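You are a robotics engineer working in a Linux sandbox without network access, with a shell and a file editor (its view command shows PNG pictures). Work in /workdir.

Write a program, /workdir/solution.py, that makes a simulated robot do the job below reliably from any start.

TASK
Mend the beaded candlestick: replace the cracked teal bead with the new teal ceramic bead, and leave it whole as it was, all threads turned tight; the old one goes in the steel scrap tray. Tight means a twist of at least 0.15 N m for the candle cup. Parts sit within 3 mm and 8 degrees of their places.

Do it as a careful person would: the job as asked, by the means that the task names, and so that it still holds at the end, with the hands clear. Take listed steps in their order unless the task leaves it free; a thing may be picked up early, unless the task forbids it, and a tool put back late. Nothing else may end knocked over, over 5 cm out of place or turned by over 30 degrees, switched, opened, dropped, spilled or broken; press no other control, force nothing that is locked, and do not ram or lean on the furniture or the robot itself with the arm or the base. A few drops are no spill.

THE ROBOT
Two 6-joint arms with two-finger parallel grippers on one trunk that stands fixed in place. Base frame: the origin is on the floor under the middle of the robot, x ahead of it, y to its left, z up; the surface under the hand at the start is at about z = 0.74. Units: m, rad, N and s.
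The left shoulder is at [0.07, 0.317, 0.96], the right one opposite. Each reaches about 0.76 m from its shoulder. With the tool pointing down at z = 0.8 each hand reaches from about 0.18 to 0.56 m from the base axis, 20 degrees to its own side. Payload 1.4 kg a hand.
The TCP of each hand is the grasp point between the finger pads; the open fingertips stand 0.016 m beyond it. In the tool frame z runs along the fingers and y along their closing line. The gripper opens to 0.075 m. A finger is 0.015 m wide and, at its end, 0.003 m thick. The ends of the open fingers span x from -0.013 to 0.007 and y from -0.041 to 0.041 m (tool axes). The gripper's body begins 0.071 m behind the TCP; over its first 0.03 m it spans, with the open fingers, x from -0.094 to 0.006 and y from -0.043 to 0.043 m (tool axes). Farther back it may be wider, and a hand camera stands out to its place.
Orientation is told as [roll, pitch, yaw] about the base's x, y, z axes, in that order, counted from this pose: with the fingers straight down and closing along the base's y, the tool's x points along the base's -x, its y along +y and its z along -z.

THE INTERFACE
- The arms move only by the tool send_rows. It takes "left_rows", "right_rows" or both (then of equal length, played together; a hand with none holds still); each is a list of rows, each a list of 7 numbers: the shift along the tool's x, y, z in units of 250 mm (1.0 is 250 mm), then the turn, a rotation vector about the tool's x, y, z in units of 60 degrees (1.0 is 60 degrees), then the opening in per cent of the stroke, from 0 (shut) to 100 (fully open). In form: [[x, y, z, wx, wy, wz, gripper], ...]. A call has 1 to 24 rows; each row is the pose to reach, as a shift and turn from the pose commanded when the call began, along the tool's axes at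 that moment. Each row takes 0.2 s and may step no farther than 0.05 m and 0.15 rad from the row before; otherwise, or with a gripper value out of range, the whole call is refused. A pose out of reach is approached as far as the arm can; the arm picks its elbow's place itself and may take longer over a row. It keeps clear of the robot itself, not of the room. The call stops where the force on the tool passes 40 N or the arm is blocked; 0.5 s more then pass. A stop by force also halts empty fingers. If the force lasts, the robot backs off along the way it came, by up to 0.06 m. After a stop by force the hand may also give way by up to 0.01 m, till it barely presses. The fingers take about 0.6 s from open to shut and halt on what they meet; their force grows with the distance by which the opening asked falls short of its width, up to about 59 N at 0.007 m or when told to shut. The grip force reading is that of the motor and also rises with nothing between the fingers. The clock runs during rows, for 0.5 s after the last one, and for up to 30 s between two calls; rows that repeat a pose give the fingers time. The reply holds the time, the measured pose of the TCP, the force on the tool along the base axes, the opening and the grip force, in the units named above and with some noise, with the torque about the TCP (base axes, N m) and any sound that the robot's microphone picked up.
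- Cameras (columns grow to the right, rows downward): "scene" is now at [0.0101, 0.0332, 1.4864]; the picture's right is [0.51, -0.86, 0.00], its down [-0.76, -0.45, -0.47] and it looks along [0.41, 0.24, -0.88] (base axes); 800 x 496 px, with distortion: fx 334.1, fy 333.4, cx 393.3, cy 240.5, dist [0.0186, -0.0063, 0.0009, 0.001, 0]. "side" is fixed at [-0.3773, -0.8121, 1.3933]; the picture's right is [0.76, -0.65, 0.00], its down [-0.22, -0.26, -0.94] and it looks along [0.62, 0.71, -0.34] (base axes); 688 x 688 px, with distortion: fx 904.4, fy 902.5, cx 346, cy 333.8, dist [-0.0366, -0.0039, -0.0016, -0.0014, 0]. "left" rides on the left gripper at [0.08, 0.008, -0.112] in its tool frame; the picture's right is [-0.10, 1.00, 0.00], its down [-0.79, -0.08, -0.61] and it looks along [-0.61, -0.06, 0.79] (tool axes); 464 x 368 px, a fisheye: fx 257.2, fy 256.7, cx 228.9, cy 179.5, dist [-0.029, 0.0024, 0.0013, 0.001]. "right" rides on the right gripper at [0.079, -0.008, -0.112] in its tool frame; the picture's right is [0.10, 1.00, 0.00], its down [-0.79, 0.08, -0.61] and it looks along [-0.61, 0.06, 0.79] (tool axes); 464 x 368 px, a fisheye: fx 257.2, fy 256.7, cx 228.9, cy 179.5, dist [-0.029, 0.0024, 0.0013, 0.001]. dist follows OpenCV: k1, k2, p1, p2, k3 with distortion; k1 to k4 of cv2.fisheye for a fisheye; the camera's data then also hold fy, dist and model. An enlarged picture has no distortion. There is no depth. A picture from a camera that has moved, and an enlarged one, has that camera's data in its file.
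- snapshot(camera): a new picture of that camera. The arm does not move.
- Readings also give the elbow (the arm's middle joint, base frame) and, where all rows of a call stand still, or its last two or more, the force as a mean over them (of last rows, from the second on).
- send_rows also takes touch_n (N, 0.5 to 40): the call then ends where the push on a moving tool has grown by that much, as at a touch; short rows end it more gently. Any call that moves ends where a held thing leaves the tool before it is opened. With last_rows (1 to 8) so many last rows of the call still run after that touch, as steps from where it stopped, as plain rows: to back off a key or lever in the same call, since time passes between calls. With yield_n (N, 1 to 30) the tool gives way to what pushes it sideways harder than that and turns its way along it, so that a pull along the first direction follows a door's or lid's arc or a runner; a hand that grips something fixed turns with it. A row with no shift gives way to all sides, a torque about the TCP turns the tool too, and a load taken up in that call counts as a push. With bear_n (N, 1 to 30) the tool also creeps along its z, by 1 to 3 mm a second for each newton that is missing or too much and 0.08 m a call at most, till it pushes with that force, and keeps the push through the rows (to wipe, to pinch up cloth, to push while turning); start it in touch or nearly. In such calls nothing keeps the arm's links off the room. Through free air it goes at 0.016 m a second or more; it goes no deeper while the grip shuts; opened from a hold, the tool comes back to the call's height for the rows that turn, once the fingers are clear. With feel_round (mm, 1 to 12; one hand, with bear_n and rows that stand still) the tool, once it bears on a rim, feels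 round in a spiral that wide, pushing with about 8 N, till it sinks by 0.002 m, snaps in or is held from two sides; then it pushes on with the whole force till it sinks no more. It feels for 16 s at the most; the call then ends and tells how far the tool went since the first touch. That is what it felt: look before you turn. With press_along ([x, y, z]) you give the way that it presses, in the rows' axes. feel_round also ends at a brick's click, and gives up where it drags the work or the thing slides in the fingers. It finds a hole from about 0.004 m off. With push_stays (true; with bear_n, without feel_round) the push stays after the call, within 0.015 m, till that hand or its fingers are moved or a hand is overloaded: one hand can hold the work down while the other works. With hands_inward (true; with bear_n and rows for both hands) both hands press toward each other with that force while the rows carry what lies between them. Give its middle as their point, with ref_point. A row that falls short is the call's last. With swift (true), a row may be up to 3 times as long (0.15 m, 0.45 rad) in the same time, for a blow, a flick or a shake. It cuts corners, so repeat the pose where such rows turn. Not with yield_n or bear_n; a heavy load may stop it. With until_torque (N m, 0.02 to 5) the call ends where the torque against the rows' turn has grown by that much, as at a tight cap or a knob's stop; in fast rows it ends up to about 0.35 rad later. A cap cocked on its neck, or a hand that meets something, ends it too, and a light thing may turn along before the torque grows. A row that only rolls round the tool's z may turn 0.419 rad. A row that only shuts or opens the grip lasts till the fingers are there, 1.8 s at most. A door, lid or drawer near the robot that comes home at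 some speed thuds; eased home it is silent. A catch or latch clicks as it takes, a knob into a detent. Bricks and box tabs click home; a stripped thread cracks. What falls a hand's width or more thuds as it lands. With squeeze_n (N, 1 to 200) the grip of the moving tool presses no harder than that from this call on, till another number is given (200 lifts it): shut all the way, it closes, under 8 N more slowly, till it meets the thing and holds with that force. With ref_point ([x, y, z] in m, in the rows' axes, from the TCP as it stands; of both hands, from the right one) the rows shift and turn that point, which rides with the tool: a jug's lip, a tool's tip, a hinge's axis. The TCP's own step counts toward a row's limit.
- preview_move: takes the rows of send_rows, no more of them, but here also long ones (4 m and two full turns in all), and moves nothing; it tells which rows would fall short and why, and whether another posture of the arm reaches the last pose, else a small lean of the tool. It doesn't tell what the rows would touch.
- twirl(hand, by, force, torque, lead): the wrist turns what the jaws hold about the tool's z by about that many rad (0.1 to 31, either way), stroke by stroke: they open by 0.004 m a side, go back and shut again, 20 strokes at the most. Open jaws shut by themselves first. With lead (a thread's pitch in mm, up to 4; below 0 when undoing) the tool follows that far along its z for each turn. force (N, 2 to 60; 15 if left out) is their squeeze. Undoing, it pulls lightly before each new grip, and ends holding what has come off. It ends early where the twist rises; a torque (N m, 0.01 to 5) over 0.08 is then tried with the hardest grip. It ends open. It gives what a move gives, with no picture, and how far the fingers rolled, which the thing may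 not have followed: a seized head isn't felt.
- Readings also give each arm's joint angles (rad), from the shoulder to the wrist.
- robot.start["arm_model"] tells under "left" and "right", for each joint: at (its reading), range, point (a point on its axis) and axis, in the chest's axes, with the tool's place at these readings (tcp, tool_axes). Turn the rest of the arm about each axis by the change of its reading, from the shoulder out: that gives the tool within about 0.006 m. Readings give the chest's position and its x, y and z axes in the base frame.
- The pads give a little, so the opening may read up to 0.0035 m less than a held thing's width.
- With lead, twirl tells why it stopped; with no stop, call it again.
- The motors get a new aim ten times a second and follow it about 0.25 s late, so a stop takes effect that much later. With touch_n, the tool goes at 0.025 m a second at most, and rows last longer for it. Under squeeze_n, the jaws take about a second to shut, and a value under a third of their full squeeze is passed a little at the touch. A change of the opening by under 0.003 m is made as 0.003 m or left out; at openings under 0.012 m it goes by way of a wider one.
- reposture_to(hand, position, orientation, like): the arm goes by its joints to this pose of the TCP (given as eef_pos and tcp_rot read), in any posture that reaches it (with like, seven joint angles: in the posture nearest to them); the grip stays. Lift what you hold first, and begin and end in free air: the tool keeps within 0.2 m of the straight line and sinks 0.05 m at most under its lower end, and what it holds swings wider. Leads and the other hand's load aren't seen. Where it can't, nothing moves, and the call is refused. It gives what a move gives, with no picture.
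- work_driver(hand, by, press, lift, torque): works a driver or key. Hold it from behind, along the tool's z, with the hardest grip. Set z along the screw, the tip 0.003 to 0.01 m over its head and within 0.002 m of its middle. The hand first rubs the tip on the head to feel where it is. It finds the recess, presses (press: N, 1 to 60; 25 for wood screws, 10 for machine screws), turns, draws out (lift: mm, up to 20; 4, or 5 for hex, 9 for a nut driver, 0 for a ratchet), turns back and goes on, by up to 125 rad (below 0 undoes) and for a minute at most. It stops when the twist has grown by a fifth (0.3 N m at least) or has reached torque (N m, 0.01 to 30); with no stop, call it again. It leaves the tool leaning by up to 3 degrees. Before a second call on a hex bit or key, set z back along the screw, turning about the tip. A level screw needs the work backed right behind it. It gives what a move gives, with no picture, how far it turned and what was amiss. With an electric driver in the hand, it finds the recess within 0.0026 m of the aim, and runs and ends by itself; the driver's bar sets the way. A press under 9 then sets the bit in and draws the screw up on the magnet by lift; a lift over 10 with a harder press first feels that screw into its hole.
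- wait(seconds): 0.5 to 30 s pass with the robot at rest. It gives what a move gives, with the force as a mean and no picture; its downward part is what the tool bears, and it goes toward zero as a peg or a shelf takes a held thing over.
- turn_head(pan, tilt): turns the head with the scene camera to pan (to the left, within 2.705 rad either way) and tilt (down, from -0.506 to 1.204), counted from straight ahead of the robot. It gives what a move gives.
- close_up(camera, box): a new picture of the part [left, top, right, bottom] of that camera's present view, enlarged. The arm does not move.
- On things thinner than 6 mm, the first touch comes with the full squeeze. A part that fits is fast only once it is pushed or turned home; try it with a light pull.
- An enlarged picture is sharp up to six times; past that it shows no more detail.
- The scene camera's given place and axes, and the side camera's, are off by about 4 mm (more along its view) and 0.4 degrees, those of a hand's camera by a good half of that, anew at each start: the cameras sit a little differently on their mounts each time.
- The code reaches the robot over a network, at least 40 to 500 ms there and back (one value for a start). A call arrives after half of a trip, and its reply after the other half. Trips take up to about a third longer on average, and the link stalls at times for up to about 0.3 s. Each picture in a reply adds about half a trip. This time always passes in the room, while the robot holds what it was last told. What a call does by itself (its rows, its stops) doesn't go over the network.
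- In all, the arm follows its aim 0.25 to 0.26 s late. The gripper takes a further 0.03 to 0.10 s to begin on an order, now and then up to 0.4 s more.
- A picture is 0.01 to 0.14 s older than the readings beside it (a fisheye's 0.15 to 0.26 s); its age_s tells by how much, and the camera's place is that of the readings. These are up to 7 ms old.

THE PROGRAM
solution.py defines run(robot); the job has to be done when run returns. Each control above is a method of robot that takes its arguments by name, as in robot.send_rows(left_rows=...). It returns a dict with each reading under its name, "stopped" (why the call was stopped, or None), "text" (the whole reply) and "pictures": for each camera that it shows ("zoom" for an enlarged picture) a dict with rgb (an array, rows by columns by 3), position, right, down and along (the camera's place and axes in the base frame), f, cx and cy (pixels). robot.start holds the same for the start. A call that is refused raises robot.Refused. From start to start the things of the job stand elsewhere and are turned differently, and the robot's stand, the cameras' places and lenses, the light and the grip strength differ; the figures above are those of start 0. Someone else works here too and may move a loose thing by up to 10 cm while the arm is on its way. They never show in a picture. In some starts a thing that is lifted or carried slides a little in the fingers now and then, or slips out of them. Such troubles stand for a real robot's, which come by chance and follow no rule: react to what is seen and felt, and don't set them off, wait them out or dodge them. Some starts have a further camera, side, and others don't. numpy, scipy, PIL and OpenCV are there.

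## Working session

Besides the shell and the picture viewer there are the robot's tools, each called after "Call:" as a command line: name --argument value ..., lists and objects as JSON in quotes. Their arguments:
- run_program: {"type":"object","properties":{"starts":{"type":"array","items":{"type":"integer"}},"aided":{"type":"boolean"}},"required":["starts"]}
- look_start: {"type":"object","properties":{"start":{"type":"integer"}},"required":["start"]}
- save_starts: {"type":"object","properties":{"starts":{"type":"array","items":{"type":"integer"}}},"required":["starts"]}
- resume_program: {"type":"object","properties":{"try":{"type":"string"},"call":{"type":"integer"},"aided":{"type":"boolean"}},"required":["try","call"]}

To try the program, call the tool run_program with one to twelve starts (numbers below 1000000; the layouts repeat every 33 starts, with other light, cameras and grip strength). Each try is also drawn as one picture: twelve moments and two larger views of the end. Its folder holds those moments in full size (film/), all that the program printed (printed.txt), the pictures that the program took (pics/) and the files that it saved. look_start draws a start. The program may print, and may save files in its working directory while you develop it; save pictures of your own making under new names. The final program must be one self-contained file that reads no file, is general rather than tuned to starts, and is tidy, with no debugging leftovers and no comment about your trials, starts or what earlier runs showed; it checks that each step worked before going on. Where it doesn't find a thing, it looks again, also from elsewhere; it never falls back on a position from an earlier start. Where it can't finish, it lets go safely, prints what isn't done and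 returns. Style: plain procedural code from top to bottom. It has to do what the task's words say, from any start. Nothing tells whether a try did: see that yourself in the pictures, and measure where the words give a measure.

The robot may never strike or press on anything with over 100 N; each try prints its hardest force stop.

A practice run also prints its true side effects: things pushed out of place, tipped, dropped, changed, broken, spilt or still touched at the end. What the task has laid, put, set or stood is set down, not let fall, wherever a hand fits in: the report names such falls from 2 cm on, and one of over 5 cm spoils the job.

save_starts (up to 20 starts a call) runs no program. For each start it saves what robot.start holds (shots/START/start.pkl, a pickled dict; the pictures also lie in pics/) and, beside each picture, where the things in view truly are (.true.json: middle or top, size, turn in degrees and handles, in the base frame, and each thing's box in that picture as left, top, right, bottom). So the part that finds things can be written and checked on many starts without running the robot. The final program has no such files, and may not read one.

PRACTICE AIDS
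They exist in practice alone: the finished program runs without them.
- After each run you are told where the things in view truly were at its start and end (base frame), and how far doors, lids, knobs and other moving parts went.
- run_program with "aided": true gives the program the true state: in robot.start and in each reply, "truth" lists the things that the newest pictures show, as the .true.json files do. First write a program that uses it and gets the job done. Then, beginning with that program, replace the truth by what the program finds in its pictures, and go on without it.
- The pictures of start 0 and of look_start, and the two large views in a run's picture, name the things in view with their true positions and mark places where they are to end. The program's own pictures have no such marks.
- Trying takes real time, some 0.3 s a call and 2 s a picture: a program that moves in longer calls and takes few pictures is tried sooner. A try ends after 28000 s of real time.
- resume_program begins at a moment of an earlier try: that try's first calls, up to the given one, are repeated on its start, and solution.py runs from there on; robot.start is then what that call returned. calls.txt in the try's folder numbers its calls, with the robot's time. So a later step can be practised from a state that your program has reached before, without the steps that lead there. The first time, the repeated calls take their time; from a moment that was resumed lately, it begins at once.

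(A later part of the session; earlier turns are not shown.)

```bash
cd /workdir; ls; ls dev dev/src; cat dev/build.sh; cat dev/dbg.py; wc -l dev/src/*
```

```text
__pycache__
dev
pics
runs
shots
solution.py
start0
dev:
P1.pkl
__pycache__
build.sh
c.png
cal.pkl
cal2.pkl
core.py
dbg.py
e1.py
e10.py
e11.py
e12.py
e2.py
e3.py
e4.py
e5.py
e6.py
e7.py
e8.py
e9.py
fit2.pkl
fit4.pkl
fit6.pkl
hdr.py
lib0.py
m.png
m0.png
m1.png
m2.png
main.py
mont.py
shapes.py
src
st3.pkl
st4.pkl
summ.py
summ.txt
summ2.py
t1.py
t10.py
t11.py
t12.py
t13.py
t14.py
t2.py
t3.py
t4.py
t4b.py
t5.py
t6.py
t7.py
t8.py
t9.py
vis.py

dev/src:
1_head.py
2_vision.py
3_arms.py
4_bench.py
5_steps.py
#!/bin/sh
# build.sh [final]: join the sources; final strips the development lines
cd /workdir/dev; cat src/[1-9]*.py > main.py
if [ "$1" = final ]; then grep -v '#DEV$' main.py > ../solution.py; else cp main.py ../solution.py; fi
python3 -m py_compile ../solution.py && wc -l ../solution.py
"""Development logging only."""
import numpy as np, cv2, os, sys, pickle, time
cv2.setNumThreads(1)
LIVE=os.path.exists('.link')
LOG=open('log.txt','w') if LIVE else sys.stdout
FITS=open('fits.pkl','wb') if LIVE else None
np.set_printoptions(suppress=True,linewidth=200,precision=4)
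N=dict(calls=0,pics=0,t=0,last={},fit=0); T0=time.time(); KEEP=[]
def log(*a): print(*a,file=LOG,flush=True)
def called(job,control,reply):
    N['calls']+=1; N['t']=reply.get('t',0); N['pics']+=len(reply.get('pictures') or {})
    for p in (reply.get('pictures') or {}).values(): p['call']=N['calls']
    if reply.get('pictures'):
        for t in reply.get('truth') or []:
            if 'centre' not in t or t['name'] in('leaflet',): continue
            k=t['name']+(' hi' if t['name']=='brass spacer' and not 0.79<t['centre'][2]<0.796 else ''); v=(np.array(t['centre']),t['tilt'],t['yaw']); o=N['last'].get(k)
            if o is None or np.linalg.norm(v[0]-o[0])>0.006 or abs(v[1]-o[1])>2 or (k in('candlestick foot','candle cup') and abs(v[2]-o[2])>4):
                log('      TRUE',k,v[0],'tilt',v[1],'yaw',v[2]); N['last'][k]=v
def moved(arm,now,goal,reply,options):
    p,R=now; n=arm.name; extra=[l for l in reply['text'].split('\n') if not l.startswith(('left','right','chest','head','t:','stopped','truth'))]
    log('    #%d t%.0f %s p%s e%s a%.1f y%.0f F%s Tz%.2f g%.1f/%.0f %s %s %s'%(N['calls'],N['t'],n[0],np.round(p*1000,1),np.round((p-goal[0])*1000,1),np.degrees(np.linalg.norm(R[:,2]-goal[1][:,2])),np.degrees(np.arctan2(-R[0,1],R[1,1])),np.round(reply[n+'_wrist_force']).astype(int),reply[n+'_wrist_torque'][2],reply[n+'_finger_gap']*1000,reply[n+'_finger_force'],options or '',(reply['stopped'] or '')[:150],extra or ''))
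def fitted(pic,shape,guess,guess_axes,found,pixels,worth,reach,rise,tilt):
    rec=dict(call=pic.get('call'),pic={k:v for k,v in pic.items() if isinstance(k,str) and k!='rgb'},shape=shape,guess=guess,guess_axes=guess_axes,place=found.place,axes=found.axes,score=found.score,pixels=pixels.astype(np.float32),worth=worth.astype(np.float32),reach=reach,rise=rise,tilt=tilt)
    if FITS: pickle.dump(rec,FITS); FITS.flush()
    else: KEEP.append(rec)
def surveyed(job):
    v=job.view; o=v.top.copy(); o[~v.bench]=o[~v.bench]//2+np.uint8([0,0,100]); o[v.bench&~v.wood]=o[v.bench&~v.wood]//2+np.uint8([127,0,127])
    for x,y,h in v.tall: o[int(round((x-.15)/.0025)),int(round((y+.7)/.0025))]=(255,0,0)
    N['map']=o[::-1,::-1]
    if LIVE: cv2.imwrite('map%d.png'%N['calls'],np.r_[v.top[::-1,::-1],o[::-1,::-1]][...,::-1]); log('survey real %.0f cpu %.0f'%(time.time()-T0,time.process_time()))
def aftermath(job,g):
    try:
        for a in job.arms: g['call'](job,'snapshot',camera=a.name)
        for a in job.arms:
            a.held=None
        g['survey'](job)
    except Exception as e: log('aftermath',e)
  156 dev/src/1_head.py
  189 dev/src/2_vision.py
  301 dev/src/3_arms.py
  183 dev/src/4_bench.py
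  461 dev/src/5_steps.py
 1290 total
```

```bash
cd /workdir; cat dev/src/1_head.py dev/src/2_vision.py
```

```text
"""Mend the beaded candlestick: swap its cracked teal bead for the new one and screw the cup tight.

The head camera maps the bench. The hand cameras place each part exactly, by fitting its known
outline to the edges in an enlarged picture. Lengths are in m, except in the outlines (mm).
"""
import time
from types import SimpleNamespace

import cv2
import numpy as np
from scipy.spatial.transform import Rotation
import sys; sys.path.insert(0, '/workdir/dev'); import dbg  #DEV

MM = 0.001
UP = np.array([0.0, 0.0, 1.0])
FINGERS_DOWN = np.diag([-1.0, 1.0, -1.0])
JOINTS = [0, 1, 3, 4, 5, 6]   # the readings that belong to real joints
STROKE = 0.075                # of the gripper
FINGERTIP = 0.0155            # beyond the TCP
PALM = 0.0615                 # free depth behind the TCP

FOOT_TOP = 0.022
ROD_TOP = 0.154
THREAD_START = 0.149          # height of the cup's base where it takes the thread
PITCH = 0.001
BROKEN = ["blue", "spacer", "old", "spacer", "red", "white", "cup"]
MENDED = ["blue", "spacer", "new", "spacer", "red", "white", "cup"]

WORK_RADIUS = 0.40            # within this, an upright hand reaches over the rod
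CRUISE = 0.21                 # height of the TCP over the table between places
HALF_TWIST = 1.72             # wrist roll to either side in a screwing stroke
TIGHT = 0.35                  # N m

CELL = 0.0025
GRID = np.dstack(np.meshgrid(np.arange(0.15, 0.85, CELL), np.arange(-0.7, 0.75, CELL), indexing="ij"))
CIRCLE = np.stack([f(np.linspace(0, 2 * np.pi, 96, endpoint=False)) for f in (np.cos, np.sin)], 1)


class Mishap(Exception):
    """A step failed in a way that a new look and another try may mend."""


class Stuck(Exception):
    """The job cannot go on."""


# ---------------------------------------------------------------- shapes
# A shape has solids (profiles of radius and height, turned about z), rings (radius, height),
# lines (3-D polylines) and hiders (solids that only cover the rest).

def bead(colour, radius, height, side, end, hole, tip):
    """A barrel-shaped bead; tip is how high above its base the fingertips take it."""
    a = np.linspace(-np.pi / 2, np.pi / 2, 25)
    profile = np.c_[radius * np.abs(np.cos(a)) ** (2 / side),
                    height / 2 * (1 + np.sign(a) * np.abs(np.sin(a)) ** (2 / end))]
    return SimpleNamespace(colour=colour, width=2 * radius * MM, radius=radius * MM, height=height * MM,
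                           tip=tip * MM, solids=[profile * MM], rings=[np.array(hole) * MM])


PARTS = {
    "blue": bead("blue", 19.7, 25, 6.4, 2.2, (3.7, 23.7), 4),
    "spacer": bead("brass", 13.3, 12, 4.0, 2.7, (4.8, 11.9), 2),
    "old": bead("teal", 21.65, 31, 6.2, 2.7, (3.7, 29.7), 8),
    "new": bead("teal", 21.65, 31, 6.2, 2.7, (3.7, 29.7), 12),
    "red": bead("red", 17.6, 23, 6.5, 2.35, (3.7, 21.7), 3.5),
    "white": bead("white", 14.15, 18, 5.2, 3.6, (3.7, 16.7), 2.5),
    "cup": SimpleNamespace(
        colour="brass", width=29.5 * MM, radius=23.5 * MM, height=38 * MM, tip=15.5 * MM,
        solids=[np.array(p) * MM for p in ([(8.9, 0), (8.9, 12)], [(21.8, 10.5), (23.5, 13)],
                                           [(14.4, 10.5), (14.4, 37)], [(15.5, 36), (15.5, 38)])],
        rings=[np.array((10.9, 38)) * MM]),
}
FOOT = [np.array(p) * MM for p in ([(49.95, 1.5), (49.95, 8)], [(43, 11.2), (39.8, 13.5), (18, 18.1)],
                                   [(18, 18.1), (14, 22)])]
ROD = np.array([(2.5, 22), (2.5, 153), (1.6, 154)]) * MM


def seat(stack):
    """Height over the table at which the next part would sit on this stack."""
    return FOOT_TOP + sum(PARTS[name].height for name in stack)


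def raised(solids, height):
    return [s + [0, height] for s in solids]


def part_shape(name):
    return {"solids": PARTS[name].solids, "rings": PARTS[name].rings}


def stick_shape(stack, with_beads=False):
    """The candlestick. Its beads have play on the rod, so for exact work they only hide things."""
    beads = [s for i, name in enumerate(stack) if name != "cup"
             for s in raised(PARTS[name].solids, seat(stack[:i]))]
    shape = {"solids": FOOT + [ROD], "rings": []}
    if "cup" in stack:
        shape = {"solids": FOOT + raised(PARTS["cup"].solids, seat(stack[:-1])),
                 "rings": raised(PARTS["cup"].rings, seat(stack[:-1]))}
    if with_beads:
        return {**shape, "solids": shape["solids"] + beads}
    return {**shape, "hiders": [s + [1.5 * MM, 0] for s in beads]}


def tray_shape():
    """The tray's rim, its long side along x."""
    quarter = CIRCLE[:25:4] * 12
    rim = np.concatenate([(quarter + [53, 43])[::order] * signs
                          for signs, order in (((1, 1), 1), ((-1, 1), -1), ((-1, -1), 1), ((1, -1), -1))])
    rim = np.c_[rim, np.full(len(rim), 20)] * MM
    return {"lines": [np.r_[rim, rim[:1]]]}


def finger_shape(gap):
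    """The edges of both fingertips that the hand's camera sees, in the tool frame."""
    y = gap / 2 / MM
    edges = ([(x, y, z) for x, z in ((5.7, 15.6), (-3, 15.7), (-5.1, 15), (-8, 12), (-11, 8.6), (-17.8, 0.9))],
             [(6.7, y + 2.95, 13.8), (6.7, y + 7, -9)], [(6.7, y + 1.3, 15.3), (6.7, y + 2.3, 15.2)])
    return {"lines": [np.array(edge) * [MM, side * MM, MM] for side in (-1, 1) for edge in edges]}


def surface(profile, circle=CIRCLE):
    """Points all over the solid that a profile sweeps."""
    heights = np.repeat(profile[:, None, 1:], len(circle), 1)
    return np.concatenate([profile[:, None, :1] * circle, heights], 2).reshape(-1, 3)


def extent(shape, place, axes=np.eye(3)):
    points = [surface(s, CIRCLE[::6]) for s in shape.get("solids", [])] + shape.get("lines", [])
    return np.concatenate(points) @ axes.T + place


# ---------------------------------------------------------------- rotations

def turn(vector):
    return cv2.Rodrigues(np.asarray(vector, float))[0]


def turn_of(axes):
    return Rotation.from_matrix(axes).as_rotvec()


def facing(yaw, lean=0.0):
    """Tool axes with the fingers down, leaning out by lean toward the heading yaw."""
    return turn(UP * yaw) @ FINGERS_DOWN @ turn([0, -lean, 0])


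def yaw_and_lean(axes):
    yaw = np.arctan2(-axes[0, 1], axes[1, 1])
    return yaw, np.arctan2(axes[:2, 2] @ [np.cos(yaw), np.sin(yaw)], -axes[2, 2])


def apart(a, b):
    """Distance along the table."""
    return np.linalg.norm((np.asarray(a)[..., :2] - np.asarray(b)[..., :2]), axis=-1)


# ---------------------------------------------------------------- pictures

def camera_axes(pic):
    return np.array([pic["right"], pic["down"], pic["along"]], float)


def project(pic, points):
    x = (np.asarray(points, float) - pic["position"]) @ camera_axes(pic).T
    if pic.get("model") == "fisheye":
        r = np.hypot(x[..., 0], x[..., 1]) + 1e-12
        angle = np.arctan2(r, x[..., 2])
        u = x[..., :2] * (angle * np.polyval([*pic["dist"][::-1], 1], angle ** 2) / r)[..., None]
    else:
        u = x[..., :2] / np.maximum(x[..., 2:], 1e-3)
        if "dist" in pic:
            k1, k2, p1, p2, k3 = pic["dist"]
            a, b, r2 = u[..., 0], u[..., 1], (u ** 2).sum(-1)
            gain = np.polyval([k3, k2, k1, 1], np.minimum(r2, 4))
            u = np.stack([a * gain + 2 * p1 * a * b + p2 * (r2 + 2 * a * a),
                          b * gain + p1 * (r2 + 2 * b * b) + 2 * p2 * a * b], -1)
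    return u * [pic["f"], pic.get("fy", pic["f"])] + [pic["cx"], pic["cy"]]


def sample(image, pixels):
    pixels = pixels.astype(np.float32)
    return cv2.remap(image, pixels[..., 0], pixels[..., 1], cv2.INTER_LINEAR)


def tints(rgb):
    """Log ratios of blue to green and of green to red, and the brightness."""
    r, g, b = np.moveaxis(np.asarray(rgb, np.float32) + 4, -1, 0)
    return np.log(b / g), np.log(g / r), r + g + b


def has_colour(rgb, colour):
    blue, green, light = tints(rgb)
    return {"teal": (green > 0.25) & (blue < 0.25),
            "blue": (green > -0.3) & (blue > 0.3),
            "red": (green < -0.65) & (blue > -0.45),
            "white": (np.abs(green) < 0.3) & (np.abs(blue + 0.1) < 0.3) & (light > 200),
            "brass": (green > -0.75) & (green < 0.05) & (blue < -0.55)}[colour]


def in_view(pic, points):
    """Which points lie inside the picture, and not behind the hand that carries the camera."""
    pixels = project(pic, points)
    seen = ((pixels > 3) & (pixels < np.array(pic["rgb"].shape[1::-1]) - 4)).all(1)
    if "hand" in pic:
        tcp, axes, gap = pic["hand"]
        eye, ends = (pic["position"] - tcp) @ axes / MM, (points - tcp) @ axes / MM
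        ray = ends - eye
        across = np.where(np.abs(ray[:, 1]) < 1e-6, 1e-6, ray[:, 1])
        for depth in (-0.7, 1.5, 4, 7, 11, 15):
            share = (np.sign(across) * (gap / 2 / MM + depth) - eye[1]) / across
            x, _, z = (eye + ray * share[:, None]).T
            seen &= ~((share < 1) & (x < 8) & (z < 17) & (x - z > -21) & (depth < 4.5 + 0.18 * (15.5 - z)))
        seen &= eye[0] + ray[:, 0] * (-PALM / MM - eye[2]) / np.maximum(ray[:, 2], 1e-6) > 8
    return seen


def covered(points, eye, solids):
    """Which points (in the shape's frame) lie behind its solids."""
    way = eye - points
    way /= np.linalg.norm(way, axis=1)[:, None]
    steps = np.r_[np.arange(1, 30, 1.0), np.arange(30, 170, 2.0)] * MM
    trail = points[:, None] + way[:, None] * steps[:, None]
    radius, hidden = np.hypot(trail[..., 0], trail[..., 1]), np.zeros(len(points), bool)
    for s in solids:
        hidden |= (radius < np.interp(trail[..., 2], s[:, 1], s[:, 0], left=0, right=0) - 0.25 * MM).any(1)
    return hidden


def space_out(points, pixels, spacing):
    """Points evenly spaced along a polyline in the picture, with the line's normals there."""
    edges = np.diff(pixels, axis=0)
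    lengths = np.linalg.norm(edges, axis=1) + 1e-9
    run_up = np.r_[0, np.cumsum(lengths)]
    at = np.arange(min(spacing, run_up[-1]) / 2, run_up[-1] - 1e-3, max(spacing, run_up[-1] / 200))
    i = np.searchsorted(run_up, at, side="right") - 1
    share = ((at - run_up[i]) / lengths[i])[:, None]
    return points[i] * (1 - share) + points[i + 1] * share, np.c_[edges[i, 1], -edges[i, 0]] / lengths[i, None]


def outline(pic, shape, place, axes):
    """The visible outline: points (as offsets from place) and their normals in the picture."""
    pieces = []
    for profile in shape.get("solids", []) + [ring[None] for ring in shape.get("rings", [])]:
        points = surface(profile)
        pixels = project(pic, points @ axes.T + place)
        hull = cv2.convexHull(pixels.astype(np.float32), returnPoints=False)[:, 0]
        hull = np.r_[hull, hull[0]]
        pieces.append(space_out(points[hull], pixels[hull], 4))
    for line in shape.get("lines", []):
        pieces.append(space_out(line, project(pic, line @ axes.T + place), 2))
    points, normals = map(np.concatenate, zip(*pieces))
    own = np.arange(len(points)) >= len(points) - sum(len(p[0]) for p in pieces[len(shape.get("solids", [])):])
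    eye = (pic["position"] - place) @ axes
    hidden = covered(points, eye, shape.get("hiders", []))
    hidden |= covered(points, eye, shape.get("solids", [])) & ~(own & shape.get("open", False))
    return points[~hidden] @ axes.T, normals[~hidden]


def gradients(pic, blur):
    if blur not in pic:
        lab = cv2.GaussianBlur(cv2.cvtColor(pic["rgb"].astype(np.float32) / 255, cv2.COLOR_RGB2Lab), (0, 0), blur)
        pic[blur] = [cv2.Sobel(lab, cv2.CV_32F, dx, 1 - dx, scale=1 / 8) for dx in (1, 0)]
    return pic[blur]


def best_shift(pic, pixels, normals, reach):
    """The shift, up to reach pixels, that lays an outline best on edges of the same direction."""
    gx, gy = gradients(pic, 1.5)
    xx, yy, xy = (gx * gx).sum(-1), (gy * gy).sum(-1), (gx * gy).sum(-1)
    field = cv2.GaussianBlur(np.dstack([xx - yy, 2 * xy]) / (xx + yy + 1)[..., None], (0, 0), 2)
    (height, width), reach = xx.shape, int(reach)
    field = np.pad(field, ((2 * reach,) * 2, (2 * reach,) * 2, (0, 0)))
    votes = np.zeros((2 * reach + 1,) * 2, np.float32)
    for (u, v), (a, b) in zip(np.round(pixels).astype(int), normals):
        if -reach <= u < width + reach and -reach <= v < height + reach:
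            window = field[v + reach:v + 3 * reach + 1, u + reach:u + 3 * reach + 1]
            votes += window @ np.float32([a * a - b * b, 2 * a * b])
    return np.array(np.unravel_index(votes.argmax(), votes.shape))[::-1] - reach


def edge_offsets(pic, pixels, normals, spread):
    """For each outline point: how far along its normal the likeliest edge lies, and how sure that is."""
    steps = np.arange(-np.ceil(2.5 * spread) - 1, np.ceil(2.5 * spread) + 1.1, 0.5)
    probes = pixels[:, None] + normals[:, None] * steps[:, None]
    tangents = np.c_[-normals[:, 1], normals[:, 0]][:, None]
    gx, gy = (sum(sample(g, probes + k * tangents) for k in (-1.5, 0, 1.5)) / 3 for g in gradients(pic, 1.0))
    nx, ny = normals[:, None, None, 0], normals[:, None, None, 1]
    strength = np.sqrt(np.maximum(((gx * nx + gy * ny) ** 2 - 3 * (gy * nx - gx * ny) ** 2).sum(-1), 0))
    peaks = np.zeros(strength.shape, bool)
    peaks[:, 1:-1] = (strength[:, 1:-1] >= strength[:, :-2]) & (strength[:, 1:-1] > strength[:, 2:])
    worth = peaks * strength / (strength + 1.5) * np.exp(-0.5 * (steps / spread) ** 2)
    i, j = np.arange(len(pixels)), np.clip(worth.argmax(1), 1, len(steps) - 2)
    before, top, after = strength[i, j - 1], strength[i, j], strength[i, j + 1]
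    fine = np.clip(0.5 * (before - after) / np.minimum(before - 2 * top + after, -1e-6), -1, 1)
    return steps[j] + 0.5 * fine, worth[i, j]


def fit(pic, shape, place, axes=np.eye(3), reach=0.0, rise=0.02, tilt=0.004, spin=1e-4, spread=6.0):
    """Fit a shape to a picture, from a guess that is off by up to reach across the view.

    rise, tilt and spin say how far its height and its turn may differ from the guess.
    """
    place, guess, guess_axes = np.array(place, float), np.array(place, float), axes
    if reach:
        offsets, normals = outline(pic, shape, place, axes)
        middle = offsets.mean(0) + place
        scale = (middle - pic["position"]) @ pic["along"] / pic["f"]
        shift = best_shift(pic, project(pic, offsets + place), normals, min(reach / scale, 150))
        ray = middle + camera_axes(pic)[:2].T @ shift * scale - pic["position"]
        place += pic["position"] + ray * (middle[2] - pic["position"][2]) / ray[2] - middle
    prior = np.diag(1 / np.array([0.05, 0.05, rise, tilt, tilt, spin]) ** 2)
    for sigma in np.geomspace(spread, 1.2, 8):
        offsets, normals = outline(pic, shape, place, axes)
        seen = in_view(pic, offsets + place)
        if seen.sum() < 12:
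            return SimpleNamespace(place=place, axes=axes, score=0.0)
        offsets, normals = offsets[seen], normals[seen]
        pixels = project(pic, offsets + place)
        misses, worth = edge_offsets(pic, pixels, normals, sigma)
        motions = (*np.eye(3), *[np.cross(axis, offsets) for axis in axes.T])
        slopes = np.stack([((project(pic, offsets + place + 1e-5 * m) - pixels) * normals).sum(1) / 1e-5
                           for m in motions], 1)
        pull, step = prior @ np.r_[guess - place, turn_of(axes.T @ guess_axes)], np.zeros(6)
        for _ in range(4):
            weights = worth / (1 + ((misses - slopes @ step) / (0.6 * sigma)) ** 2) / (10 * sigma)
            step = np.linalg.solve(slopes.T @ (slopes * weights[:, None]) + prior,
                                   slopes.T @ (weights * misses) + pull)
        place, axes = place + step[:3], axes @ turn(step[3:])
    found = SimpleNamespace(place=place, axes=axes, score=worth.mean() * min(1, 2.5 * seen.mean()))
    dbg.fitted(pic, shape, guess, guess_axes, found, pixels, worth, reach, rise, tilt)  #DEV
    return found


def colour_share(pic, name, found):
    """How much of a part's body, where it was found, has that part's colour."""
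    part = PARTS[name]
    body = surface(np.array([(0.35 * part.width, 0.7 * part.height), (0.25 * part.width, 0.35 * part.height)]))
    return has_colour(sample(pic["rgb"], project(pic, body @ found.axes.T + found.place)[None]), part.colour).mean()


def is_part(pic, name, found):
    dbg.log('   is', name, 'score %.2f colour %.2f' % (found.score, colour_share(pic, name, found)))  #DEV
    return found.score > 0.4 and colour_share(pic, name, found) > 0.45
```

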